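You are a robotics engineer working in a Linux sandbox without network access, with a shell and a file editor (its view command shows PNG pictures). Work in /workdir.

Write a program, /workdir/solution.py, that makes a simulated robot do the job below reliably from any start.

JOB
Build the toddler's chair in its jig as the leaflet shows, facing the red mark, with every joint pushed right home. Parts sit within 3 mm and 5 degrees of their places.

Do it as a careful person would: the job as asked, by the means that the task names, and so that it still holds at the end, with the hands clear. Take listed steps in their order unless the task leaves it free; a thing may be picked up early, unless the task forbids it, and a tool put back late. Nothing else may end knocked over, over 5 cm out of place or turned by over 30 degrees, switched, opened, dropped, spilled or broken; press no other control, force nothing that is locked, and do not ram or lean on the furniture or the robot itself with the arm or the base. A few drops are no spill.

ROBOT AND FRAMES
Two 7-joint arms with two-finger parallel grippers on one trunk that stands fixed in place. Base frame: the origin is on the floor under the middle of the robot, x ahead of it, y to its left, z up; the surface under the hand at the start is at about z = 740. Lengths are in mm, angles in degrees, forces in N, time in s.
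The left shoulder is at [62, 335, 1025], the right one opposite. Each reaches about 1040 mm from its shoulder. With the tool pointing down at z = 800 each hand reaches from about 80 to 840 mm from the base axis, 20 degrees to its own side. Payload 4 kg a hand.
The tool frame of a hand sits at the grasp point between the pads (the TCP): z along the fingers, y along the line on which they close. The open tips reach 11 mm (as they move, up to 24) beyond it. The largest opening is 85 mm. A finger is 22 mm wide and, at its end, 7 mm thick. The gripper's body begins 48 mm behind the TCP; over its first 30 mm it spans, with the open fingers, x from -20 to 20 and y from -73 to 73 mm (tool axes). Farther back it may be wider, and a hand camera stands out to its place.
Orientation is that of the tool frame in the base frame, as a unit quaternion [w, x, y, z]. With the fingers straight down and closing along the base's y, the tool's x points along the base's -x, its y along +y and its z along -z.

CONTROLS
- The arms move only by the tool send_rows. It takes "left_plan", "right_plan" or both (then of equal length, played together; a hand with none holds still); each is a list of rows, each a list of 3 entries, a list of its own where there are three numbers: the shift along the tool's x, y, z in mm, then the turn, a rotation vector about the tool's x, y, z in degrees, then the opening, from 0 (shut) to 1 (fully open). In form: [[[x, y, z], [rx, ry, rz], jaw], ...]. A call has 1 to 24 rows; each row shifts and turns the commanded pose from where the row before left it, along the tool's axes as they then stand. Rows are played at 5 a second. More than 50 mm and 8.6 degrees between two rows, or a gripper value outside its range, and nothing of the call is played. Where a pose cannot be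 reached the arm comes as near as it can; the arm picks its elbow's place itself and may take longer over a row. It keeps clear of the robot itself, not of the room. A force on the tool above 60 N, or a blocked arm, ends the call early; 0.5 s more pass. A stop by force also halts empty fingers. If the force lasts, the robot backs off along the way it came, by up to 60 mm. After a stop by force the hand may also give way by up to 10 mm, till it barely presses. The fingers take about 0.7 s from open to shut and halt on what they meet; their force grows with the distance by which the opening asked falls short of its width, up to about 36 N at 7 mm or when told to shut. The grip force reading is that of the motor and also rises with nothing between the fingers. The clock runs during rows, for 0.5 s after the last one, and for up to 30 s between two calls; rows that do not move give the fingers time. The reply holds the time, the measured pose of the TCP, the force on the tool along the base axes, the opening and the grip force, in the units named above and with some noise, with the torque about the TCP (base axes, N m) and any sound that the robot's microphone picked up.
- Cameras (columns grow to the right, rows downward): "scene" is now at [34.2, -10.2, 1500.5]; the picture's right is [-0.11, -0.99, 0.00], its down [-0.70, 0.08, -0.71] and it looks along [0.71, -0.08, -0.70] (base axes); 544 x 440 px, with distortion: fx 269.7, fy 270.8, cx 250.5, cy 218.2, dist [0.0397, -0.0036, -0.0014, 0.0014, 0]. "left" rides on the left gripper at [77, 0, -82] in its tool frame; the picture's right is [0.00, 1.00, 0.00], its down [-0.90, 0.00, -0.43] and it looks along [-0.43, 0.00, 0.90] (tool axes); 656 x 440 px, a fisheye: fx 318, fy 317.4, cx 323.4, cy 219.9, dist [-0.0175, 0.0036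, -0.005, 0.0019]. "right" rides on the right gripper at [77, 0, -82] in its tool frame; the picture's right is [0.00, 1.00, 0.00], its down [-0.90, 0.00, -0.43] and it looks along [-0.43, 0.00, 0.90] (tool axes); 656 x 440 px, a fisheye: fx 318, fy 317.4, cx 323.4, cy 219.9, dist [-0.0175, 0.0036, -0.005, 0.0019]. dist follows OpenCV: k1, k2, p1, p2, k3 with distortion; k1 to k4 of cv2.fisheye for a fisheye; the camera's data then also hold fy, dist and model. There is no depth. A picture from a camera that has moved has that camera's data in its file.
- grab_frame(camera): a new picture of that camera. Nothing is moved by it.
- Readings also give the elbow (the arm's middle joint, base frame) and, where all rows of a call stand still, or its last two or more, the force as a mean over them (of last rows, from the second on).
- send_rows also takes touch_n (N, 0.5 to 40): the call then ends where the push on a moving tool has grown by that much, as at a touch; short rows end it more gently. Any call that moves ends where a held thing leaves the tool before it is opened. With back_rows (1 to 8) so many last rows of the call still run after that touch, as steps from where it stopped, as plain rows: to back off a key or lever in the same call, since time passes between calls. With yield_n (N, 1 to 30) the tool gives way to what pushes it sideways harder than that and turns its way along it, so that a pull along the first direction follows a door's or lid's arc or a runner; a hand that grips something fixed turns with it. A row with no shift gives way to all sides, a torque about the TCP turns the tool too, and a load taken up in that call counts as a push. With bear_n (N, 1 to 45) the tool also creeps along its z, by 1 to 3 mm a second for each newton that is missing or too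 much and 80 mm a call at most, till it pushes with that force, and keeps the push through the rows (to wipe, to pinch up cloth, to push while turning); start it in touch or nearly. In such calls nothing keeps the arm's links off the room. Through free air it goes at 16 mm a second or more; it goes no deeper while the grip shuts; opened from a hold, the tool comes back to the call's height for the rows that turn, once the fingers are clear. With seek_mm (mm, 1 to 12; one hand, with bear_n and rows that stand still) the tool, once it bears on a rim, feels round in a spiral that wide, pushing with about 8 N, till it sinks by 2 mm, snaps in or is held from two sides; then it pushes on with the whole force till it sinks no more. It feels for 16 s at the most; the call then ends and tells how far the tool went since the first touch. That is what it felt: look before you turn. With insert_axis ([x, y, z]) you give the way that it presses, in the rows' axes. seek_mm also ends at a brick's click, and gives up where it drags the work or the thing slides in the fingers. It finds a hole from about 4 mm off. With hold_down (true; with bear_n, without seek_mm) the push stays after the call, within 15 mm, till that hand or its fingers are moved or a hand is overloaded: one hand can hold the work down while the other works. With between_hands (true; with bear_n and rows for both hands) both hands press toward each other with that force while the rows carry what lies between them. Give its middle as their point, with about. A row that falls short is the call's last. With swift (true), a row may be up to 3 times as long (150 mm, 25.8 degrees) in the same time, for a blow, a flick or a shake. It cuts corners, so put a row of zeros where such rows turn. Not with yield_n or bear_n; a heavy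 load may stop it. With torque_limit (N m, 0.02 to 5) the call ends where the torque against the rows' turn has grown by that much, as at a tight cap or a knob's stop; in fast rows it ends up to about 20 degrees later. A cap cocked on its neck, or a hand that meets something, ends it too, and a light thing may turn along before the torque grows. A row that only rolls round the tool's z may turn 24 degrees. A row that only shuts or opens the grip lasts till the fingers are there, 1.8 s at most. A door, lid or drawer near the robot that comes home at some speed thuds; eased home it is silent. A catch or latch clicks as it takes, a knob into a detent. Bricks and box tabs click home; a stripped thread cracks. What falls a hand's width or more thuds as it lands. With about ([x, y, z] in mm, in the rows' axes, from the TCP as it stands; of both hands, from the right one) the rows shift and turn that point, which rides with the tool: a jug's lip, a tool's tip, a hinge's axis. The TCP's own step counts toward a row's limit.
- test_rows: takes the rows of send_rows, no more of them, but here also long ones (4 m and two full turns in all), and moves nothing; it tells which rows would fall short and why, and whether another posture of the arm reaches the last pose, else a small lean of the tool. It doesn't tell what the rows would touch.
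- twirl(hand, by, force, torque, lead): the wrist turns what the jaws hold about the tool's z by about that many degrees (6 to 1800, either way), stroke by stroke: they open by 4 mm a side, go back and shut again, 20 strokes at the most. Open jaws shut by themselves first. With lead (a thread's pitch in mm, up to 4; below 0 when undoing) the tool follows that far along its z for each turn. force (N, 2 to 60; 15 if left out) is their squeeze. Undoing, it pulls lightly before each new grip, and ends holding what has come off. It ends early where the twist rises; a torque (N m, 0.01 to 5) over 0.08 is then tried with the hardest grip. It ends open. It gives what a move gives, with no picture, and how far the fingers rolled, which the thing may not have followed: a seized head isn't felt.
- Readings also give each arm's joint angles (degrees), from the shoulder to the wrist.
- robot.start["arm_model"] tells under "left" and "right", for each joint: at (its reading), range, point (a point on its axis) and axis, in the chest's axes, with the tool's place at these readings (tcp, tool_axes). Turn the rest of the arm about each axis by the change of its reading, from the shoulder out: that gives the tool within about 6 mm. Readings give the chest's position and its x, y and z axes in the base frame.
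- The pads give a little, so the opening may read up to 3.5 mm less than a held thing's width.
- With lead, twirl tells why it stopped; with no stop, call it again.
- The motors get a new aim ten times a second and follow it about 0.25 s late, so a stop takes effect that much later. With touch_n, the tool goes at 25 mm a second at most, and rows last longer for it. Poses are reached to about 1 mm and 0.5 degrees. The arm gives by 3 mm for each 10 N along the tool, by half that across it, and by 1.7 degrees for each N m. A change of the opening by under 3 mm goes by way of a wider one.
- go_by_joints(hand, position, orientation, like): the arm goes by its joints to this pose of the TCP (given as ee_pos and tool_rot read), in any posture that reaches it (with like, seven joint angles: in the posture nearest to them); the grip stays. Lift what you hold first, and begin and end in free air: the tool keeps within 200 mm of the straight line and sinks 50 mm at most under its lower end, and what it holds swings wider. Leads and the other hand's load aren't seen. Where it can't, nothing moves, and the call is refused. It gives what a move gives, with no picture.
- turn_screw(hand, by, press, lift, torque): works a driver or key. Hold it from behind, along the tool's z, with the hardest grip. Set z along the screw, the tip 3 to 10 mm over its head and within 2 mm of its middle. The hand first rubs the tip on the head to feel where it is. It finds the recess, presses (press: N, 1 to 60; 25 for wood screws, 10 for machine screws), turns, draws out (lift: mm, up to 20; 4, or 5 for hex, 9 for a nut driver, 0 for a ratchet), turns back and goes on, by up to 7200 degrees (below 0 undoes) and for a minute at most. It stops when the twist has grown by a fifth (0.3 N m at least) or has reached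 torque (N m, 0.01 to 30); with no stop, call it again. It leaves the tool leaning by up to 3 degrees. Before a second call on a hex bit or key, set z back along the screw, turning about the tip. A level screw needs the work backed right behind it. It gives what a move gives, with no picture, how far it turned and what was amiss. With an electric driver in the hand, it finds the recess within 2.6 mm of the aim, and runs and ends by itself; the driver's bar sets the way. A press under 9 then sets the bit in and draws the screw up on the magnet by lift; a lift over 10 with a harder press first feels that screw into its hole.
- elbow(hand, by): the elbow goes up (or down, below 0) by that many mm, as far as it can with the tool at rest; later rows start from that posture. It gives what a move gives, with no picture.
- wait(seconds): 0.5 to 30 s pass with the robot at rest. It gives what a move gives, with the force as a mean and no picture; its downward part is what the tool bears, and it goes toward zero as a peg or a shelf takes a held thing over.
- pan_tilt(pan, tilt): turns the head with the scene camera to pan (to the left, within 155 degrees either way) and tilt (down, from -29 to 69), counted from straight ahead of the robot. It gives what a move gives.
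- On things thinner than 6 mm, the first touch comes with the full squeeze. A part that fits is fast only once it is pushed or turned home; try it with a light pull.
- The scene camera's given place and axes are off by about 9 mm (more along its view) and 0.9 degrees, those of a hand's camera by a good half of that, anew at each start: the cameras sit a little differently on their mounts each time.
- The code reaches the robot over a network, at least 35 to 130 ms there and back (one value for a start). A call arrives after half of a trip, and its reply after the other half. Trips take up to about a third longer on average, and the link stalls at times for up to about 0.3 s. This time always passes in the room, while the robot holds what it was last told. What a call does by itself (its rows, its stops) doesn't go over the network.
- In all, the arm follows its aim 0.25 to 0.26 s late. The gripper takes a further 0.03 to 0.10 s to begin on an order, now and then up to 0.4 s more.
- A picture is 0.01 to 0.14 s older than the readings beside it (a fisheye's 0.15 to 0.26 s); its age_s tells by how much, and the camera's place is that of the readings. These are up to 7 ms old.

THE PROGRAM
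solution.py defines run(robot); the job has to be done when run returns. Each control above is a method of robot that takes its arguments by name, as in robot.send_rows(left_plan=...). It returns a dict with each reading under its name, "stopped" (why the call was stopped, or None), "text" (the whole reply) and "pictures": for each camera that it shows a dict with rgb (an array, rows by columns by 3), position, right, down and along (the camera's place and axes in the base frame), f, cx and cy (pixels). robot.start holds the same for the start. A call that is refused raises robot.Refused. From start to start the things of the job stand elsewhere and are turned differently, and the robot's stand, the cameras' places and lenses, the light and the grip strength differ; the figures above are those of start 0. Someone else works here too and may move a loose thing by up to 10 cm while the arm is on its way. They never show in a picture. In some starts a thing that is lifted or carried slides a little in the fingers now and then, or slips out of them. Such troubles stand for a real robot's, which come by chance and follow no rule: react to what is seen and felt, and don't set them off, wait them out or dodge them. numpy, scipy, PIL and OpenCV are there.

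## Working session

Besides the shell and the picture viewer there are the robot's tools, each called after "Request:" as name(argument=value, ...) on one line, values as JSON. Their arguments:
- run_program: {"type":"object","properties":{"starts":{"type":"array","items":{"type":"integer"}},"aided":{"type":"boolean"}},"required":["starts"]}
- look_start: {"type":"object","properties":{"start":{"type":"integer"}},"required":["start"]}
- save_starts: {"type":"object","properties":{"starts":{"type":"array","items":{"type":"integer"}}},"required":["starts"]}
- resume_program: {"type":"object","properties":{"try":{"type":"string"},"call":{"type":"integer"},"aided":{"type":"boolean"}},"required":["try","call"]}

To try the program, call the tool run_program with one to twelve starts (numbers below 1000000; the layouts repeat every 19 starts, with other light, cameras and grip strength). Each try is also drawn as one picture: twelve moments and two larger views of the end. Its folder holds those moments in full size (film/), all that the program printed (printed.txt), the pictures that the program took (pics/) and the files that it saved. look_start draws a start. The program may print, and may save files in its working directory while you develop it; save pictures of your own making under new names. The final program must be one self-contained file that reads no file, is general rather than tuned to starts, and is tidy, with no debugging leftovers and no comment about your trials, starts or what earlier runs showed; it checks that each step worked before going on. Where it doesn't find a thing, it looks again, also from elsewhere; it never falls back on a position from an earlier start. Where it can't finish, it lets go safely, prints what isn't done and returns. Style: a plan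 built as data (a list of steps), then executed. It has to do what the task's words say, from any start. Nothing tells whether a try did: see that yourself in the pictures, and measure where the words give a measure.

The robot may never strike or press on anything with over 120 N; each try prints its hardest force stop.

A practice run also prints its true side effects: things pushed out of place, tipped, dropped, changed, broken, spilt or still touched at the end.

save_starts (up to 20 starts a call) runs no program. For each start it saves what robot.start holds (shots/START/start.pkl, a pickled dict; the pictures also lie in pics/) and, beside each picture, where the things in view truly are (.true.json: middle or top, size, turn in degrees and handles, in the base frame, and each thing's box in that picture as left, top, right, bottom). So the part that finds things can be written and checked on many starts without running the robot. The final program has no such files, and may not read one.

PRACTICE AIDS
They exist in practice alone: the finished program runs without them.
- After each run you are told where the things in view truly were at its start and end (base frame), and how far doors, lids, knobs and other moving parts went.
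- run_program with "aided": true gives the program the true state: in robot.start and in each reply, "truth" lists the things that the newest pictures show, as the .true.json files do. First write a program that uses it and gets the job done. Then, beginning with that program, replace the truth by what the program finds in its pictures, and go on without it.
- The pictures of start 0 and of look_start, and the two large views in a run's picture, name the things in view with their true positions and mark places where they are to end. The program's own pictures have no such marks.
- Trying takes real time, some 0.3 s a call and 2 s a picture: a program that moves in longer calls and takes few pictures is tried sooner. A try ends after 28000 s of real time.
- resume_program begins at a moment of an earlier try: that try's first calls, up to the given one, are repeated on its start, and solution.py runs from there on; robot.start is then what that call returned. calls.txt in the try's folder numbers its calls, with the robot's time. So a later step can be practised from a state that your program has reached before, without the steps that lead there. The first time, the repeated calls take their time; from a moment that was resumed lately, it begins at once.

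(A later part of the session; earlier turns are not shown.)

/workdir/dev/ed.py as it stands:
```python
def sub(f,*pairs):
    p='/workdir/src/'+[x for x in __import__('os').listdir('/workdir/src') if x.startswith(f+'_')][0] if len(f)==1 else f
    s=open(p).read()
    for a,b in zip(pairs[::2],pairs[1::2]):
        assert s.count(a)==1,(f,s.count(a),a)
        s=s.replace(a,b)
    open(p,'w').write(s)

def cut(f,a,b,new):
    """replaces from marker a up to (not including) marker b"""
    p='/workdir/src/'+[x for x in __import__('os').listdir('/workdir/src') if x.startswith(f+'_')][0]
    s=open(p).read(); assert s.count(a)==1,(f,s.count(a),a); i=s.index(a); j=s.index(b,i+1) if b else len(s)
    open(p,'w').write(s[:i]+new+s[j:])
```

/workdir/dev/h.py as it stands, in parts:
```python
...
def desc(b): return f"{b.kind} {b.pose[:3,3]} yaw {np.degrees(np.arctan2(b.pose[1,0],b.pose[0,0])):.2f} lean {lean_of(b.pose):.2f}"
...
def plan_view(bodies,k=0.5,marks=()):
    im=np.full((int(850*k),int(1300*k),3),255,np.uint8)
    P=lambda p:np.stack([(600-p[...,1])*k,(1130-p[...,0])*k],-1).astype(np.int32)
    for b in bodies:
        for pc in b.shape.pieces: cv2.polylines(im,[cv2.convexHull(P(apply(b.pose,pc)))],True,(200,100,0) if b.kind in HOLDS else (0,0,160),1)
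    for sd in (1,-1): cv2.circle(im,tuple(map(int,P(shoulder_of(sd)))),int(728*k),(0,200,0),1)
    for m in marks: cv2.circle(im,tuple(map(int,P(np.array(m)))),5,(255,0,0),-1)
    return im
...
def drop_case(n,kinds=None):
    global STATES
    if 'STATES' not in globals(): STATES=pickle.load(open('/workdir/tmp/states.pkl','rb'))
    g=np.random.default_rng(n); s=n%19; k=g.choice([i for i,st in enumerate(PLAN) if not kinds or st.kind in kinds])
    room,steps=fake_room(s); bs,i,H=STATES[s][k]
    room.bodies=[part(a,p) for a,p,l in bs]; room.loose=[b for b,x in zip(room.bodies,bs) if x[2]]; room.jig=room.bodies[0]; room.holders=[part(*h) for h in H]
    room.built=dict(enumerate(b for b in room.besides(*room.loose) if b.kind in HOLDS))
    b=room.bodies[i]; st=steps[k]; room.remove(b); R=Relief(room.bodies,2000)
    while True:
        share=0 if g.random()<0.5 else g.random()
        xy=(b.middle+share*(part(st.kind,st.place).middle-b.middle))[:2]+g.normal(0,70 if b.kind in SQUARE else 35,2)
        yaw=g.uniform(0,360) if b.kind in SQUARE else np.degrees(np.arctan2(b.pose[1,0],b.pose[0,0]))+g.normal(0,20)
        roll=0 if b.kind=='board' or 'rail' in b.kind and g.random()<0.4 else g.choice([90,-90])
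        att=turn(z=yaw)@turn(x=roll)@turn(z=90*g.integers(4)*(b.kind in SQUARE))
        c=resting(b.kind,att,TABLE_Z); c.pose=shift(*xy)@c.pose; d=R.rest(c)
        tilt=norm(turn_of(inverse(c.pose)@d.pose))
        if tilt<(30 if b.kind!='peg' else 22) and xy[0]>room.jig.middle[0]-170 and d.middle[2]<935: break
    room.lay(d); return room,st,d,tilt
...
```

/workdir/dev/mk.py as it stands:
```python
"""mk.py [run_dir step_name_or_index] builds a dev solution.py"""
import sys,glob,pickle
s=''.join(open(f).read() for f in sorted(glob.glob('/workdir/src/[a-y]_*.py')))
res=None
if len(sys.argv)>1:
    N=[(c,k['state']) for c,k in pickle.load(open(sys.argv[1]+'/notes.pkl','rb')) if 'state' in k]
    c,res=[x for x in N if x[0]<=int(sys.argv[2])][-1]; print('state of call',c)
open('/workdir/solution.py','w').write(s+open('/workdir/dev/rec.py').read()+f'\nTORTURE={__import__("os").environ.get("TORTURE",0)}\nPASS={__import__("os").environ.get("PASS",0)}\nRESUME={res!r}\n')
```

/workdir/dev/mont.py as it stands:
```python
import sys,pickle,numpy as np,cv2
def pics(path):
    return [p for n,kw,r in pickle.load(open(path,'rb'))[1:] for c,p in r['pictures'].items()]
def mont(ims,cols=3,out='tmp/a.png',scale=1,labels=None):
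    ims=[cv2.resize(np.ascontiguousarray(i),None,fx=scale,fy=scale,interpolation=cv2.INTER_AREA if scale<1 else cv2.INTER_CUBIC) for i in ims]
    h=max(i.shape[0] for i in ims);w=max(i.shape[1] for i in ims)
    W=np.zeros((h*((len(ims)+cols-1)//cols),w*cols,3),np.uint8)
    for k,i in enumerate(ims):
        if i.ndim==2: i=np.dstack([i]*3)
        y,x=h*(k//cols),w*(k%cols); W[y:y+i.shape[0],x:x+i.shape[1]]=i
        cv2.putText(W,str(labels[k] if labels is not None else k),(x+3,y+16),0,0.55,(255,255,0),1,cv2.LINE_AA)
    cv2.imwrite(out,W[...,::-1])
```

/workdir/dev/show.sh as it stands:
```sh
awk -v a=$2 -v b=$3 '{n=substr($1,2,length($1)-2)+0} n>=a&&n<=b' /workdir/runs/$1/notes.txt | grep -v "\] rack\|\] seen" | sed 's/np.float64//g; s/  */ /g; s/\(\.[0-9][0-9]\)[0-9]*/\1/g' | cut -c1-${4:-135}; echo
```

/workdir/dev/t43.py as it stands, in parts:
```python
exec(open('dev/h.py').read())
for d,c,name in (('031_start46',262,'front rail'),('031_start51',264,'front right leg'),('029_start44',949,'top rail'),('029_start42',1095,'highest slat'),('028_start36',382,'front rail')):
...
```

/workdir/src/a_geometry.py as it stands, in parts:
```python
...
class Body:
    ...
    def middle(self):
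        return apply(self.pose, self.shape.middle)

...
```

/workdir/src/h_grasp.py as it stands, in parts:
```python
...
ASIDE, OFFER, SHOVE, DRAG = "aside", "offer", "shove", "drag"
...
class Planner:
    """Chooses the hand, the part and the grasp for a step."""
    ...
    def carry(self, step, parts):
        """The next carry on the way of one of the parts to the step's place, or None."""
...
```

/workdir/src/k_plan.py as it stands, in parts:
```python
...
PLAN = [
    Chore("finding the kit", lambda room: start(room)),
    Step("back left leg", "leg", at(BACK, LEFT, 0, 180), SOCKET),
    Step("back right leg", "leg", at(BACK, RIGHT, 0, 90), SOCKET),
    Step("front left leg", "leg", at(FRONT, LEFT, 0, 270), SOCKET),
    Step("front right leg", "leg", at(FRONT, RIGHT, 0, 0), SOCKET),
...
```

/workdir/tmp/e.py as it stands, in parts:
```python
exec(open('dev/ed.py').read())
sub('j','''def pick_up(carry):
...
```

```bash
cd /workdir; sh dev/show.sh 032_start46 0 2000 130 | grep -v "placed\|pushed" | head -70; tail -1 runs/032_start46/notes.txt
```

```text
[0] == offer [ 499.6 -284.8 749. ] r s0/47 r0,0 g0 e52
[8] offer [ 479.3 -273.5 922.4] l s50/0 r0,0 g6 e0
[17] held 34.2 [-0.1 0.5 -0. 0. -0. 0.1] [0.77, 0.77, 0.77, 0.77, 0.77] true [-0.3 -0.1 0. ] tilt 50
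[21] taken True 17.9 [ 0.1 -0.8 0.2 0. -0.2 -0.1] [ 0.3 -0.9 0.4]
[32] held 17.9 [-0.1 -0.3 -1.7 0.8 0. -0.1] [0.5, 0.53, 0.56, 0.56] true [0.3 0.5 1.6] tilt 0
[38] in True [ 0.1 0.1 0.2 -0.1 -0.1 -0.1] 0.0 (0, 0)
[44] == offer [793.5 -63.3 765. ] r s23/30 r0,0 g0 e31
[53] offer [ 488.1 -271.9 915.5] l s36/37 r0,0 g6 e0
[63] held 18.1 [-0.3 0.1 0.2 -0.3 0. -0. ] [0.67, 0.67, 0.68, 0.68, 0.68] true [ 0.4 -0.1 -0.9] tilt 15
[67] taken True 17.8 [ 0.7 -0.2 0.1 -0.1 0.2 -0.1] [-1.6 0. -0.3]
[79] held 17.8 [-0.4 0.3 0.4 0.1 0.7 -0. ] [0.62, 0.62, 0.63, 0.63] true [ 0.4 -0.2 -0.7] tilt 0
[85] in True [ 0.4 -0.2 1.5 0.1 -0.1 -0. ] 0.0 (0, 0)
[91] == offer [ 854. -264.9 765. ] r s30/33 r0,0 g0 e31
[100] offer [ 488.1 -273.3 915.4] l s33/30 r0,0 g6 e0
[110] held 18.2 [-0.1 0.1 -0. -0.2 -0. 0. ] [0.67, 0.67, 0.68, 0.68, 0.68] true [ 0.7 -0.3 -0.4] tilt 15
[114] taken True 18.0 [ 0.1 0.4 0. 0.4 -0.2 0.1] [-0.3 -0.3 1.1]
[125] held 18.0 [ 0.1 0.1 -1.1 0.1 -0.1 0. ] [0.68, 0.67, 0.67, 0.67] true [-0.2 -0.5 0.3] tilt 0
[131] in True [ 0.1 -0.3 -0.6 0.2 -0.3 0. ] 0.0 (0, 0)
[137] == offer [405.2 342.5 748. ] l s0/94 r0,0 g0 e-1
[146] offer [479.9 286.5 909.2] r s50/38 r0,0 g8 e0
[156] held 56.0 [ 0.2 -0.1 -0.5 0.4 0.3 0.1] [0.65, 0.64, 0.65, 0.65, 0.73] true [-0.2 0.1 0.5] tilt 94
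[160] taken True 56.2 [-0.1 0.3 0. 0. 0.3 0.1] [-2.3 1. 0.6]
[172] held 56.2 [-0.2 0. -0.5 0.3 0. 0.1] [0.58, 0.59, 0.61, 0.6] true [ 0.6 -0.3 0.8] tilt 179
[178] in True [-0.1 0. 0.3 0.1 -0. 0. ] 0.0 (0, 0)
[184] == offer [492.4 294.3 748. ] l s7/97 r0,0 g0 e-3
[193] offer [ 488.6 291.7 1003.8] r s82/30 r0,0 g9.5 e9
[202] held 56.0 [ 0.1 -0.1 -0.7 0.5 -0.1 0.1] [0.65, 0.65, 0.65, 0.65, 0.67] true [-0.5 -0. -0.2] tilt 69
[206] taken True 55.9 [ 0.2 0.2 -0.3 0.2 -0. 0.1] [-0.4 -0.6 -0.2]
[217] held 55.9 [-0.2 0. 0. 0.2 0. -0.2] [0.68, 0.67, 0.68, 0.67] true [-0.2 -0.2 -0.4] tilt 179
[220] in True [-0. -0.2 9.1 0.1 -0. 0. ] 9.0 (0, 0)
[231] == offer [672.7 305.1 748. ] l s7/101 r0,0 g0 e-5
[241] offer [ 488.8 290.7 1002.9] r s82/15 r0,0 g8 e13
[252] held 55.8 [-0.1 -0.4 0. 0.2 0.1 0. ] [0.64, 0.65, 0.65, 0.65, 0.66] true [-0.1 0.2 -0.1] tilt 83
[256] taken True 55.9 [ 0.3 1.6 0.8 -0.2 -0.1 0. ] [ 0.3 0.3 -1.4]
[268] held 55.9 [ 0. -0.1 -1.8 0.9 -0. -0. ] [0.66, 0.67, 0.66, 0.6] true [-0. 0.4 0.9] tilt 180
[270] in True [ 0.2 -0.4 11.1 0.1 -0.2 -0.1] 13.0 (0, 0)
[280] == offer [594.5 335.2 748. ] l s15/74 r0,0 g0 e92
[290] offer [ 488.2 292.6 1005.2] r s77/45 r0,0 g4.5 e10
[297] held 55.9 [-0.1 -0.1 -0.6 0.3 -0.1 -0.1] [0.6, 0.6, 0.62, 0.63, 0.63] true [0.2 0.1 0.8] tilt 60
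[301] taken True 56.0 [ 0.1 -0.4 0.3 0.1 0.2 -0. ] [ 0.5 0.9 -0.3]
[312] held 56.0 [-0.1 0. -1.9 0.1 0. 0.2] [0.74, 0.74, 0.75, 0.75] true [ 0.2 -0.5 1.7] tilt 180
[316] in True [-0.1 0.4 9.6 -0.3 0. -0.2] 10.0 (0, 0)
[327] == offer [ 490.3 -425.6 793. ] r s7/54 r0,0 g0 e106
[337] offer [ 488.5 250.3 1016.1] l s104/15 r0,0 g1 e15
[347] held 11.9 [ 0.1 0.1 0.4 0. 0.6 -1.6] [0.52, 0.46, 0.36, 0.48, 0.64] true [ 0.6 -0.1 0.4] tilt 61
[351] taken True 11.9 [-0.6 0.4 -0.3 -0. -0.1 0.1] [ 0.2 0.7 -0.3]
[362] held 11.9 [ 0. 0.1 -0.5 -0.1 0.1 0. ] [0.58, 0.58, 0.62, 0.62] true [ 0.3 -0.4 0.2] tilt 179
[369] in True [ 0.6 -1.1 14.9 0.2 -0.1 -0.1] 15.3 (0, 0)
[375] == offer [ 545.1 -420.4 793. ] r s23/79 r0,0 g0 e91
[385] offer [ 489.2 244.3 1001.6] l s80/0 r0,0 g2 e13
[397] held 12.1 [-0.2 -0.1 -0.8 0.3 0. 0.1] [0.59, 0.57, 0.7, 0.71, 0.7] true [-0.2 -0.2 0.9] tilt 100
[401] taken True 12.0 [ 0.1 0.1 0.5 0.1 -0.1 0. ] [0.3 0. 0.8]
[410] held 12.0 [-0.5 0. -0.6 -0.4 -0. -0. ] [0.72, 0.68, 0.51, 0.75] true [ 0.8 -0. 1.1] tilt 180
[411] aside [-2.5 -1.1 -0. ]
[415] in True [-0.2 -0.7 13.5 0.1 0.1 -0. ] 12.7 (0, 0)
[421] == offer [ 684.1 -406.7 844.5] r s30/50 r0,0 g0 e36
[431] offer [ 458.9 -280.3 1060.5] l s31/45 r0,0 g6 e0
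[439] held 28.4 [ 0.2 -0.6 0. -0.2 -0.1 -0.2] [0.68, 0.69, 0.69, 0.68, 0.71] true [-0.1 0.2 -0.2] tilt 23
[443] taken True 27.9 [-0.5 -0.6 -0.1 -0.2 -0.1 0.1] [ 0.5 -0.1 -0.4]
[456] held 27.9 [ 0. -0. -0.4 -0.1 0. -0. ] [0.68, 0.69, 0.75, 0.75] true [-0.8 0.5 0.1] tilt 0
[462] in True [ 0.7 -0.6 0.3 -0. 0. 0.1] 0.0 (0, 0)
[468] == offer [ 619.5 -413.2 844.5] r s30/50 r0,0 g0 e-54
[476] DOUBT post 0 1
[481] offer [ 458.4 -280.3 972.2] l s31/45 r0,0 g6 e0
[489] held 28.3 [-0.2 0.1 0.2 0.1 0. -0.1] [0.62, 0.62, 0.62, 0.63, 0.64] true [-0.4 -0.2 0.1] tilt 23
[493] taken True 27.9 [-0.3 -0.1 0.7 0.2 -0.1 0.2] [-0.5 0.6 0.5]
[506] held 27.9 [ 0.2 -0. -0.6 0.1 0.1 -0. ] [0.73, 0.74, 0.75, 0.75] true [-0.2 0.1 0.2] tilt 0
[512] in True [ 0.2 -0.9 0.2 0.2 -0.1 0. ] 0.0 (0, 0)
[518] == offer [ 705.4 -244.8 767.3] r s0/76 r0,0 g0 e170
[528] offer [ 488.9 263.5 1002.6] l s82/22 r0,0 g6 e51
real 2094 {'go_by_joints': 994, 'wait': 87, 'grab_frame': 134, 'send_rows': 741} cpu 140 MB 368
```

```bash
cd /workdir; sh dev/show.sh 032_start46 518 2000 130 | grep -v "placed\|pushed" | head -40; for d in runs/02[6-9]* runs/031*; do echo $d $(tail -1 $d/notes.txt | sed 's/{.*}//'); done; free -m; nproc
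```

```text
[518] == offer [ 705.4 -244.8 767.3] r s0/76 r0,0 g0 e170
[528] offer [ 488.9 263.5 1002.6] l s82/22 r0,0 g6 e51
[537] LENGTHWISE slat 70.5 22.23 20.06
[537] held 7.9 [ 17.6 -19.2 -66.1 -1.1 0.3 -0.2] [0.72, 0.73, 0.75, 0.75, 0.74] 
[538] offer [ 507.4 243.4 1058.9] l s85/22 r0,0 g0 e57
[549] LENGTHWISE slat -40.5 20.33 12.00
[549] held 7.9 [ 20.4 -10.6 -69.9 -2.3 -0.2 -0.5] [0.44, 0.63, 0.5, 0.54, 0.56] 
[551] offer [ 488.3 252.7 1004.4] l s82/22 r0,0 g6 e51
[562] held 7.9 [-0.2 0.1 0.6 1.2 0. 0.4] [0.71, 0.74, 0.76, 0.74, 0.75] 
[566] taken True 8.1 [-0.4 1.3 -0.4 -0.3 -0.2 -0.2] [-0.2 0.4 0.5]
[577] held 8.1 [ -0.2 -0. -11.6 0.5 -0. -0. ] [0.59, 0.6, 0.53, 0.57] 
[581] held 8.1 [ -0.3 -0.3 -11.5 0.8 0. -0.1] [0.4, 0.6, 0.64, 0.64, 0.64] 
[587] in True [ 0.2 -0.3 37.1 0.2 0.1 -0.3] 37.9 (0, 0)
[597] == offer [ 749.4 -242. 767.3] r s0/76 r0,0 g0 e132
[608] offer [ 488.8 263.2 1002.9] l s82/22 r0,0 g6 e9
[618] LENGTHWISE slat 72.0 23.09 18.91
[618] held 8.2 [ 17.8 -19.4 -67.2 -0.9 0.4 0.1] [0.67, 0.69, 0.72, 0.71, 0.73] 
[619] offer [ 509.2 242.4 1058.3] l s85/22 r0,0 g0 e14
[630] LENGTHWISE slat -41.25 20.70 12.88
[630] held 8.2 [ 22.3 -11.1 -70.8 -2. -0.4 -0.8] [0.46, 0.63, 0.51, 0.56, 0.58] 
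[632] offer [ 488.2 252.2 1004.3] l s82/22 r0,0 g6 e9
[643] held 8.2 [-0.4 0.1 0.8 1.2 0.2 0.3] [0.72, 0.74, 0.76, 0.75, 0.76] 
[647] taken True 7.7 [ 0.2 0.2 0.1 0.1 -0.1 -0.4] [-0.9 -1.8 -0.7]
[658] held 7.7 [ -0.2 0. -10.1 -0.6 0. 0. ] [0.62, 0.63, 0.63, 0.6] 
[662] held 7.7 [ -1.4 -2.7 -11.1 2.2 -0.7 0. ] [0.36, 0.49, 0.54, 0.54, 0.64] 
[667] in True [ 0.1 -0.2 9.3 -0.1 0.1 -0.1] 9.1 (0, 0)
[677] == offer [ 661.5 -247.5 767.3] r s0/76 r0,0 g0 e93
[688] offer [ 496. 264.6 1123. ] l s82/22 r0,0 g6 e0
[699] held 8.1 [-0.1 0. 0.5 0.5 0.4 0. ] [0.67, 0.67, 0.69, 0.69, 0.72] 
[703] taken True 7.9 [-0.7 0.5 -0.4 -0.1 0.1 -0. ] [0.7 0.2 0.1]
[716] held 7.9 [ 0.5 -0.1 0.3 0.9 -0. 0.1] [0.63, 0.61, 0.71, 0.48] 
[723] in True [ 0.1 -0.1 1.5 -0. -0.2 -0.1] 0.0 (0, 0)
[729] == offer [746.1 261.2 766. ] l s22/30 r0,0 g1 e-157
[738] offer [502.1 297.2 918.7] r s36/38 r0,0 g3 e0
[745] held 23.8 [-0.1 0.1 0.4 -0.2 0. -0.2] [0.75, 0.76, 0.77, 0.77, 0.77] 
[749] taken True 24.2 [-0.2 0.1 0.2 0.3 0.2 -0.1] [ 0.2 -0.5 1.4]
[763] held 24.2 [-0.2 1.3 1.5 1.5 -0.1 0.1] [0.78, 0.77, 0.8, 0.8] 
[769] in True [ 0.1 -0.3 2.2 0.3 0. 0.1] 0.0 (0, 0)
[792] final [('le', 0.43, 8.57), ('le', 0.33, 4.29), ('le', 0.36, 14.94), ('le', 0.46, 14.64), ('pl', 0.0, 0.0), ('pl', 0.0, 0.0),

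runs/026_start5 real 1035 cpu 109 MB 505
runs/026_start8 real 944 cpu 93 MB 414
runs/027_start19 real 1450 cpu 94 MB 511
runs/027_start20 real 1370 cpu 99 MB 511
runs/027_start22 real 1454 cpu 134 MB 531
runs/027_start26 real 1366 cpu 93 MB 536
runs/027_start28 real 1433 cpu 81 MB 410
runs/027_start29 real 1347 cpu 80 MB 500
runs/028_start21 real 3169 cpu 832 MB 525
runs/028_start23 real 2105 cpu 266 MB 543
runs/028_start30 real 1928 cpu 496 MB 541
runs/028_start31 real 726 cpu 133 MB 532
runs/028_start35 real 2002 cpu 466 MB 506
runs/028_start36 real 1163 cpu 372 MB 548
runs/029_start40 real 1514 cpu 201 MB 550
runs/029_start41 real 1692 cpu 471 MB 548
runs/029_start42 real 2403 cpu 501 MB 512
runs/029_start43 real 1302 cpu 208 MB 568
runs/029_start44 real 2847 cpu 623 MB 567
runs/029_start45 real 2091 cpu 337 MB 612
runs/031_start46 real 3779 cpu 2320 MB 597
runs/031_start47 real 1544 cpu 391 MB 584
runs/031_start48 real 1417 cpu 197 MB 522
runs/031_start49 real 1129 cpu 148 MB 558
runs/031_start50 real 1325 cpu 211 MB 619
runs/031_start51 real 683 cpu 173 MB 528
               total        used        free      shared  buff/cache   available
Mem:            3984         310        3722          13         152        3674
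Swap:              0           0           0
2
```

```bash
cd /workdir; cat src/c_vision.py; grep -h LENGTHWISE runs/02[6-9]*/notes.txt runs/031*/notes.txt | cut -c1-70
```

```text
# ---------------------------------------------------------------------------- seeing

CAMERA = shift(77, 0, -82) @ turn(y=-25.47)
MOUNT_SPREAD = [6, 6, 12, 1, 1, 1]


def finger_reach(opening):
    """How far the finger tips stand beyond the TCP."""
    return float(np.interp(opening, [0, 25, 50, 70, 85], [24.3, 24.0, 21.0, 16.5, 11.0]))


def finger_pieces(opening):
    """Pad, knuckle and linkage of both fingers, and the palm, in the tool frame."""
    half, tip = opening / 2, finger_reach(opening)
    elbow_y, elbow_z = (np.interp(opening, [0, 85], ends) for ends in ([64, 73], [-68, -92]))
    linkage = np.vstack([box(17, (half + 3, half + 32), (tip - 52, tip - 45)),
                         box(20, (5, 20), (-85, -70)), box(17, (20, elbow_y), (elbow_z - 5, elbow_z + 5))])
    side = [box(11, (half, half + 7), (tip - 38, tip)),
            box(8, (half + 6, half + 14), (tip - 38, tip - 6)),
            box(14, (half + 1, half + 18), (tip - 50, tip - 38)), linkage]
    return side + [piece * [1, -1, 1] for piece in side] + [box(20, 25, (-100, -49))]


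@functools.cache
def finger_shape(opening, spacing=6):
    return Shape(finger_pieces(opening), spacing)


def sample(image, pixels):
    """The image read between its pixels; zero outside."""
    flat = np.asarray(pixels, np.float32).reshape(-1, 2)
    padded = np.resize(flat, (-(-len(flat) // 512) or 1, 512, 2))
    values = cv2.remap(image, padded, None, cv2.INTER_LINEAR)
    return values.reshape(-1, *image.shape[2:])[:len(flat)].reshape(*pixels.shape[:-1], *image.shape[2:])


def edge_field(tone):
    """Edge strength from 0 to 1, times the cosine and sine of twice the edge's direction."""
    gx, gy = (cv2.Scharr(tone, -1, *order, scale=1 / 32) for order in ((1, 0), (0, 1)))
    xx, yy, xy = (gx * gx).sum(2), (gy * gy).sum(2), (gx * gy).sum(2)
    return np.dstack([xx - yy, 2 * xy]) / (xx + yy + 0.05 ** 2)[..., None]


def on_edges(field, pixels, normal):
    """How well pixels with these normals lie on the edges of an edge field, from -1 to 1."""
    edges, nx, ny = sample(field, pixels), normal[..., 0], normal[..., 1]
    return edges[..., 0] * (nx * nx - ny * ny) + edges[..., 1] * 2 * nx * ny


class Mount:
    """The error of a hand camera's given place, as a shift and turn in its own axes."""

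    def __init__(self):
        self.error = np.zeros(6)


class View:
    """One picture of a hand's fisheye camera."""

    def __init__(self, picture, mount, tool, opening):
        self.mount, self.tool = mount, tool
        self.blockers = [Body("fingers", finger_shape(round(opening)), tool)]
        self.given = tool @ CAMERA
        axes = np.transpose([picture["right"], picture["down"], picture["along"]])
        self.given[:3, :3] = Rotation.from_matrix(axes).as_matrix()
        self.focal = np.array([picture["f"], picture["fy"]])
        self.centre = np.array([picture["cx"], picture["cy"]])
        self.lens = np.r_[picture["dist"][::-1], 1.0]
        self.rgb = picture["rgb"]
        self.size = np.array(self.rgb.shape[1::-1])
        red, green, blue = cv2.split(np.log(cv2.GaussianBlur(self.rgb.astype(np.float32), (0, 0), 0.7) + 60))
        self.tone = np.dstack([0.45 * red + 0.85 * green + 0.2 * blue, red - blue, 1.5 * (red - green)])

    @property
    def pose(self):
        return self.given @ nudge(self.mount.error)

    @property
    def eye(self):
        return self.pose[:3, 3]

    def project(self, points):
        seen = apply(inverse(self.pose), points)
        off_axis = np.hypot(seen[..., 0], seen[..., 1]) + 1e-9
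        angle = np.minimum(np.arctan2(off_axis, seen[..., 2]), 1.5)
        scale = angle * np.polyval(self.lens, angle * angle) / off_axis
        return seen[..., :2] * scale[..., None] * self.focal + self.centre

    def rays(self, pixels):
        seen = (pixels - self.centre) / self.focal
        angle = radius = norm(seen, axis=-1, keepdims=True)
        for _ in range(3):
            angle = radius / np.polyval(self.lens, angle * angle)
        return np.concatenate([unit(seen) * np.sin(angle), np.cos(angle)], -1) @ self.pose[:3, :3].T

    def draw(self, points, along):
        """Pixels of points on edges that run as along says, and the edges' normals there."""
        pixels = self.project(points)
        return pixels, unit(self.project(points + 0.5 * along) - pixels)[..., ::-1] * [1, -1]

    def within(self, pixels, margin=4):
        return (((pixels > margin) & (pixels < self.size - 1 - margin)).all(-1)
                & (norm(pixels - self.centre, axis=-1) < self.size[0] / 2 - margin))

    def sees(self, points, bodies=()):
        """Which points are in the picture and hidden neither by the hands nor by the bodies."""
        seen, eye = self.within(self.project(points)), self.eye
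        for body in [*bodies, *self.blockers]:
            if seen.any():
                seen[seen] = ~body.hides(eye, points[seen])
        return seen

    def clear(self):
        """One where the picture shows the room, zero on the fingers and beyond the lens."""
        clear = np.float32(self.within(np.stack(np.meshgrid(*map(np.arange, self.size)), -1)))
        for piece in pieces_of(self.blockers):
            pixels = self.project((piece[:, None] + piece).reshape(-1, 3) / 2)
            if self.within(pixels, -40).any():
                cv2.fillConvexPoly(clear, cv2.convexHull(pixels.astype(np.int32)), 0)
        return cv2.erode(clear, np.ones((9, 9)))

    def tint(self):
        """Red over green and red over blue, as logarithms, beyond the grey of the table."""
        rgb = cv2.GaussianBlur(self.rgb.astype(np.float32), (0, 0), 0.8) + 8
        tint = np.log(rgb[..., :1] / rgb[..., 1:])
        lit = tint[(self.clear > 0) & (abs(rgb.mean(2) - 140) < 95)]
        grey = np.median(lit[lit[:, 1] <= np.median(lit[:, 1])], axis=0)
        return cv2.split(tint - np.minimum(grey, np.float32([0.22, 0.45])))

    def wood(self):
        """From zero to one, how much each pixel has the colour of the chair's parts."""
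        over_green, over_blue = self.tint()
        return np.clip((over_green + over_blue / 2 - 0.25) / 0.35, 0, 1)

    def red(self):
        over_green, over_blue = self.tint()
        return np.clip((over_green - 0.6 * over_blue - 0.1) / 0.15, 0, 1)


@functools.lru_cache(16)
def blurred_edges(view, blur):
    return cv2.GaussianBlur(edge_field(view.tone), (0, 0), blur)


class Outline:
    """The edges of a body that one view should show."""

    def __init__(self, view, body, others=()):
        shape, axes = body.shape, body.pose[:3, :3]
        points = apply(body.pose, shape.edge_points)
        rays = unit(points - view.eye) @ axes
        sideways = np.cross(rays, shape.edge_along)
        grazing, half_sine = (unit(sideways) * shape.edge_out).sum(1), np.sin(np.radians(shape.edge_angle / 2))
        contour = (shape.edge_angle < 180) & (abs(grazing) > half_sine)
        use = (contour | (abs(shape.edge_angle - 180) > 60)) & (norm(sideways, axis=1) > 0.25)
        use[use] = view.sees(points[use], [body, *others])
        self.view, self.pose, self.contour = view, body.pose, contour[use]
        # Outer edges are rounded, so they show a little inside the shape.
        outward = np.where(contour[:, None], unit(sideways) * np.sign(grazing)[:, None], shape.edge_out)
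        inset = (shape.edge_angle < 180)[:, None] * (outward - shape.edge_out / np.maximum(half_sine, 0.5)[:, None])
        self.points, self.along = (shape.edge_points + shape.rounding * inset)[use], shape.edge_along[use]
        # Foreshortened and distant edges count for less, and so do mere creases.
        pixels_per_mm = view.focal[0] / norm(points - view.eye, axis=1)
        self.weight = (np.minimum(norm(sideways, axis=1) * pixels_per_mm, 2.0) * np.where(contour, 1.0, 0.5))[use]
        # Edges right before the lens are matched in coarser steps than pixels.
        self.stride = np.maximum(pixels_per_mm[use, None] / 3, 1.0)

    def drawn(self, poses):
        """Pixels of the edge points and the normals there, for one pose or a stack of them."""
        axes, place = np.swapaxes(poses[..., :3, :3], -1, -2), poses[..., None, :3, 3]
        return self.view.draw(self.points @ axes + place, self.along @ axes)

    def support(self, poses, blur):
        return on_edges(blurred_edges(self.view, blur), *self.drawn(poses))

    def match(self, pose, reach):
        """Finds the picture's edge beside each edge point, within reach pixels."""
        pixels, normal = self.drawn(pose)
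        step, self.normal = normal * self.stride, normal / self.stride
        offsets = np.arange(-reach - 1, reach + 1.01, 0.5)
        line = pixels[:, None] + offsets[:, None] * step[:, None]
        tangent = step[:, None, ::-1] * [1, -1]
        profile = sum(sample(self.view.tone, line + k * tangent) for k in (-1.5, 0, 1.5)) / 3
        slope = norm(profile[:, 2:] - profile[:, :-2], axis=2)
        before, here, after, offsets = slope[:, :-2], slope[:, 1:-1], slope[:, 2:], offsets[2:-2]
        peaks = (here >= before) & (here > after) & self.view.within(line[:, 2:-2], 2)
        merit = peaks * here / (here + 0.15) * np.exp(-(offsets / reach) ** 2)
        best = np.arange(len(pixels)), merit.argmax(1)
        before, here, after = before[best], here[best], after[best]
        between = np.clip(0.25 * (after - before) / (2 * here - before - after + 1e-9), -0.5, 0.5)
        self.found = pixels + (offsets[best[1]] + between)[:, None] * step
        self.trust = peaks[best] * here ** 2 / (here ** 2 + 0.05 ** 2)

    def misses(self, pose):
        return ((self.view.project(apply(pose, self.points)) - self.found) * self.normal).sum(1)


def fit(body, views, spread, others=(), reaches=(5, 3, 2, 2), about=None, mounts=()):
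    """The body moved so that its edges lie on those of the views.

    spread is how far it may be expected to shift and turn in the frame about (by default the base
    axes at its middle). The errors of the given camera mounts are fitted along with it.
    """
    about = shift(*body.middle) if about is None else about
    spread = np.r_[spread, np.tile(MOUNT_SPREAD, len(mounts))] + 1e-4
    state = np.concatenate([np.zeros(6)] + [mount.error for mount in mounts])

    def adopt(values):
        for i, mount in enumerate(mounts, 1):
            mount.error = values[6 * i:6 * i + 6].copy()
        return about @ nudge(values[:6]) @ inverse(about) @ body.pose

    def misses(values):
        pose = adopt(values)
        return np.concatenate([outline.misses(pose) for outline in outlines])

    for i, reach in enumerate(reaches):
        pose = adopt(state)
        if i % 2 == 0:
            outlines = outlines_of(body.at(pose), views, others)
        if not outlines:
            break
        for outline in outlines:
            outline.match(pose, reach)
        weight = np.concatenate([outline.weight * outline.trust for outline in outlines]) / 2
        miss = misses(state)
        slopes = np.transpose([(misses(state + 0.01 * step) - miss) / 0.01 for step in np.eye(len(state))])
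        change = np.zeros(len(state))
        for scale in (0.5 * reach, 0.35 * reach, 0.25 * reach):
            weighted = slopes.T * weight / (1 + ((miss + slopes @ change) / scale) ** 2)
            change = -np.linalg.solve(weighted @ slopes + np.diag(spread ** -2),
                                      weighted @ miss + state / spread ** 2)
        state = state + change
    return body.at(adopt(state))


def outlines_of(body, views, others=()):
    outlines = [Outline(view, body, others) for view in views]
    return [outline for outline in outlines if len(outline.points) > 5]


def agreement(body, views, others=()):
    """The share of the body's visible edges that the views confirm, and how much edge that is."""
    hits = total = 0.0
    for outline in outlines_of(body, views, others):
        outline.match(body.pose, 2)
        close = np.exp(-(outline.misses(body.pose) / 1.2) ** 2)
        hits += (outline.weight * outline.trust * close).sum()
        total += outline.weight.sum()
    return hits / (total + 5), total


def evidence(body, views, others=(), chance=0.35):
    """Above zero where the views confirm more of the body's edges than chance would."""
    share, amount = agreement(body, views, others)
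    return (share - chance) * amount


def shade(body, views, others):
    """Counts the sights of a leg's slots or a post's groove, less the sights of plain wood where they should be."""
    merit, yaws = 0.0, (0, 90) if body.kind == "leg" else (0,)
    for (start, end, dark), yaw, view in itertools.product(MOUTHS.get(body.kind, ()), yaws, views):
        rows = np.linspace(start, end, 9)[:, None] + np.outer([-10.5, -2.5, 0, 2.5, 10.5], [0, 1, 0])
        rows = apply(body.pose @ turn(z=yaw), rows)
        rows = rows[view.sees(rows.reshape(-1, 3), [body, *others]).reshape(-1, 5).all(1)]
        if len(rows) > 2:
            pixels, normal = view.draw(rows, unit(rows[-1, 0] - rows[0, 0]))
            tone = sample(view.tone, pixels)[..., 0]
            size = min(abs((pixels[0, 4] - pixels[0, 0]) @ normal[0, 2]), 1.5 * norm(pixels[-1, 2] - pixels[0, 2]))
            dip = np.median(tone[:, ::4].min(1) - tone[:, 1:4].min(1))
            merit += np.clip(dip / 0.15 - 1, -dark, 1) * np.clip(size / 4 - 0.75, 0, 1)
    return merit


def lengthwise(body, views, others, reach):
    """The body, or the body moved along its length if the views show its ends clearly better there."""
    merits = {}
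    for coarse in 15 * np.arange(-(reach // 15), reach // 15 + 1):
        offsets = coarse + np.arange(-7.5, 7.5, 0.75)
        poses = np.array([body.pose @ shift(offset) for offset in offsets])
        outlines = outlines_of(body.at(body.pose @ shift(coarse)), views, others)
        ends = [(outline.support(poses, 1.1) - 0.2) @ (outline.weight * (1 - outline.along[:, 0] ** 2))
                for outline in outlines]
        merits.update(zip(offsets, sum(ends) + 9 * (abs(offsets) < 4)))
    best = max(merits, key=merits.get)
    if abs(best) < 4 or body.kind in SQUARE:
        return body
    note('LENGTHWISE', body.kind, best, merits[best], merits[0.0])
    return fit(body.at(body.pose @ shift(best)), views, [1] * 6, others)


def settle(body, views, spread, others=(), about=None, tries=250):
    """A random search within spread for the pose with most edge support, as a start for fit."""
    chance = np.random.default_rng(1)
    about = shift(*body.middle) if about is None else about
    best = np.zeros((1, 6))
    start = inverse(about) @ body.pose
    for blur, share in ((3.0, 1.0), (2.0, 0.4), (1.1, 0.15)):
        outlines = outlines_of(body.at(about @ nudge(best[0]) @ start), views, others)
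        if not outlines:
            break
        trials = np.resize(best, (tries, 6)) + chance.uniform(-share, share, (tries, 6)) * spread
        trials = np.vstack([best, trials])
        poses = np.tile(np.eye(4), (len(trials), 1, 1))
        poses[:, :3, :3] = Rotation.from_rotvec(np.radians(trials[:, 3:])).as_matrix()
        poses[:, :3, 3] = trials[:, :3]
        merit = sum(outline.support(about @ poses @ start, blur) @ outline.weight for outline in outlines)
        best = trials[np.argsort(-merit)[:8]]
    return body.at(about @ nudge(best[0]) @ start)


[256] LENGTHWISE board -87.0 30.452464810676044 7.440284909163981
[260] LENGTHWISE board -87.75 51.37423741476255 2.740712729549873
[558] LENGTHWISE slat 83.25 16.876323361966563 12.417917780611809
[711] LENGTHWISE slat 82.5 16.770970374311112 12.494766966862727
```

```bash
cd /workdir; grep -B2 -A4 "LENGTHWISE slat 8" runs/02[6-9]*/notes.txt runs/031*/notes.txt | sed 's/np.float64//g; s/  */ /g; s/notes.txt//' | cut -c1-170;  grep LENGTHWISE runs/02[0-5]*/notes.txt | cut -c1-110
```

```text
runs/027_start29/-[545] held 8.0 [-0.1 0. -0.6 0. -0. -0. ] [0.69, 0.68, 0.68, 0.68] 
runs/027_start29/-[552] in True [ 0.3 0.1 -0.2 0.2 0. -0.2] 0.0 (0, 0)
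runs/027_start29/:[558] LENGTHWISE slat 83.25 16.876323361966563 12.417917780611809
runs/027_start29/-[558] placed [ 0.5 83.1 -0.2 -0.3 -0.4 -0. ] [0.73, 0.74] 
runs/027_start29/-[561] placed [ 0.3 0.4 0.2 0. -0. -0. ] [0.62, 0.72] 
runs/027_start29/-[561] == top rail [812.3 314.6 766. ] l s33/30 r-15,0 g1 e0
runs/027_start29/-[566] seen [ 0. 0.5 0. 0. 0. -0.1] [0.8, 285.95]
--
runs/031_start48/-[698] held 7.9 [ 0.2 0. -0.3 0. 0. -0.2] [0.77, 0.75, 0.8, 0.72] 
runs/031_start48/-[705] in True [ 0.2 0.5 -0.2 0.1 -0.2 0.1] 0.0 (0, 0)
runs/031_start48/:[711] LENGTHWISE slat 82.5 16.770970374311112 12.494766966862727
runs/031_start48/-[711] placed [-0.3 82.2 -0.3 -0.6 -0.7 0.4] [0.67, 0.73] 
runs/031_start48/-[714] placed [-0. 0.4 0.3 0. -0. 0.3] [0.57, 0.66] 
runs/031_start48/-[714] == top rail [812.1 314.6 766. ] l s33/30 r-15,0 g1 e0
runs/031_start48/-[718] seen [ 0.2 0.8 0. 0. 0. -0. ] [0.77, 292.54]
runs/021_start3/notes.txt:[172] LENGTHWISE top rail 5.25 30.008459766115866 14.31678921471062
```

```bash
cd /workdir; export OMP_NUM_THREADS=1; python - <<'E'
exec(open('dev/ed.py').read())
sub('c','sum(ends) + 9 *','sum(ends) + 15 *')
sub('dev/h.py','enumerate(PLAN) if not kinds','enumerate(s for s in PLAN if isinstance(s,Step)) if not kinds')
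E
cat > dev/t44.py <<'E'
exec(open('dev/h.py').read())
for n in range(int(sys.argv[1]),int(sys.argv[2])):
    room,st,d,tilt=drop_case(n); room.rack=None; seq=[]; t=time.time(); m=d.middle
    for i in range(6):
        k=Planner(room).carry(st,[d])
        seq.append(k and (k.step.name if k.step.name!=st.name else 'direct')+('' if k.body is d else '*')+('~' if any(k.skew) else ''))
        if not k or k.step.name in (st.name,OFFER): break
        k.body.pose=k.step.place
    print(n,st.name,np.round(m-room.jig.middle),round(tilt),seq,round(time.time()-t),flush=True)
E
(timeout 560 python dev/t44.py 0 100 > tmp/o1.txt 2>&1 &) ; timeout 560 python dev/t44.py 100 200 > tmp/o2.txt 2>&1; sleep 5; cat tmp/o1.txt tmp/o2.txt | sed 's/.*\] [0-9]* \[/[/; s/ [0-9]*$//' | sort | uniq -c | sort -rn; grep -h None tmp/o[12].txt
```

```text
    133 ['direct']
     33 ['offer']
     20 ['direct~']
      4 ['drag', 'direct']
      3 [None]
      2 ['drag', 'direct~']
      1 ['offer~']
      1 ['drag', 'offer']
      1 ['drag', 'drag', 'drag', 'drag', 'drag', 'drag']
      1 ['aside~', 'direct']
      1 ['aside', 'direct']
132 middle slat [110. -31. 152.] 0 [None] 15
179 top rail [101. -44. 174.] 0 [None] 9
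197 highest slat [ 72. -24. 152.] 0 [None] 15
```

```bash
cd /workdir; export OMP_NUM_THREADS=1; grep -h "drag\|aside\|offer~" tmp/o[12].txt; awk '$NF>25' tmp/o[12].txt; cat > dev/t45.py <<'E'
exec(open('dev/h.py').read())
I=[]
for n in map(int,sys.argv[1:]):
    room,st,d,tilt=drop_case(n); print(n,desc(d),room.jig.middle)
    im=plan_view(room.bodies,1,[d.middle]); c=int(600-d.middle[1]);r=int(1130-d.middle[0]); I.append(im[max(r-200,0):r+200,max(c-200,0):c+200])
mont(I,4)
E
python dev/t45.py 132 179 197 $(grep -h "drag', 'drag" tmp/o[12].txt | cut -d' ' -f1)
```

```text
0 middle slat [ 238. -223.   13.] 0 ['drag', 'direct'] 8
20 middle slat [ 281. -285.   16.] 14 ['drag', 'direct'] 7
28 right peg [-106. -156.  -10.] 0 ['aside~', 'direct'] 9
33 middle slat [106. -80. 152.] 0 ['offer~'] 8
41 right peg [  41. -485.   -9.] 0 ['drag', 'direct'] 4
102 rear middle board [166. 328.  -8.] 0 ['drag', 'direct'] 3
120 left rail [196.  27.  -7.] 0 ['drag', 'offer'] 9
136 top rail [240. 313.  19.] 25 ['drag', 'direct~'] 3
166 highest slat [ 288. -294.   -3.] 24 ['drag', 'drag', 'drag', 'drag', 'drag', 'drag'] 94
182 right post [ 338. -366.   17.] 17 ['aside', 'direct'] 6
194 highest slat [ 287. -141.    9.] 13 ['drag', 'direct~'] 16
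166 highest slat [ 288. -294.   -3.] 24 ['drag', 'drag', 'drag', 'drag', 'drag', 'drag'] 94
132 slat [623.38 -15.43 907.52] yaw 59.08 lean 90.00 [529.66   5.27 755.52]
179 top rail [632.27 -38.54 903.94] yaw 89.29 lean 0.00 [530.88   5.14 755.94]
197 slat [582.37  81.03 907.77] yaw -91.72 lean 90.00 [529.67 104.72 755.77]
166 slat [ 935.6  -288.7   744.56] yaw 90.93 lean 66.00 [629.5    4.98 755.64]
```

View /workdir/tmp/a.png

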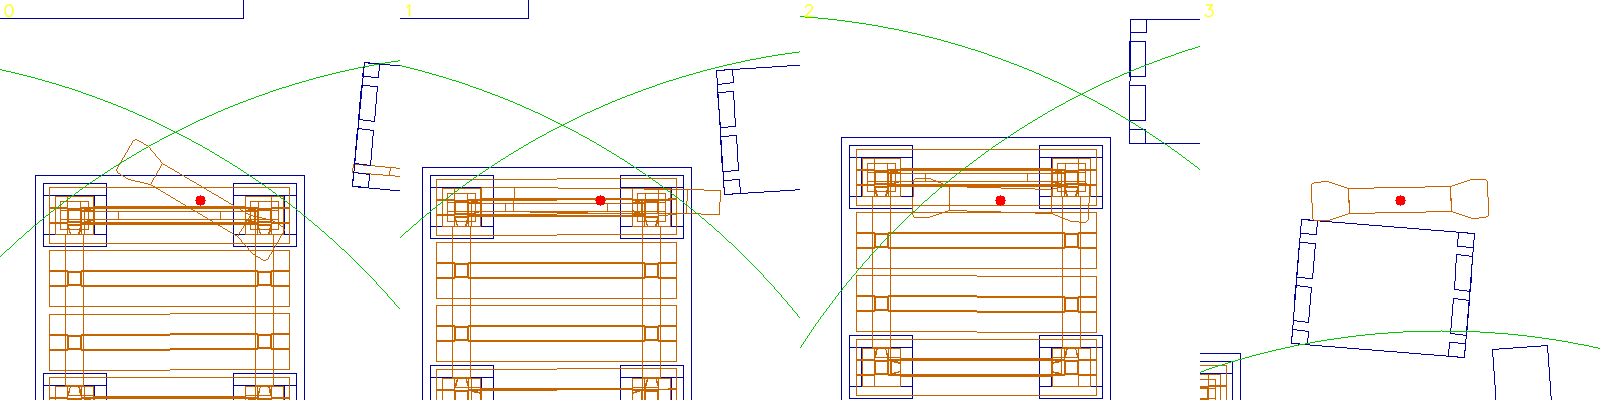

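```bash
cd /workdir; TORTURE=0.2 python dev/mk.py
```

```text
(no output)
```

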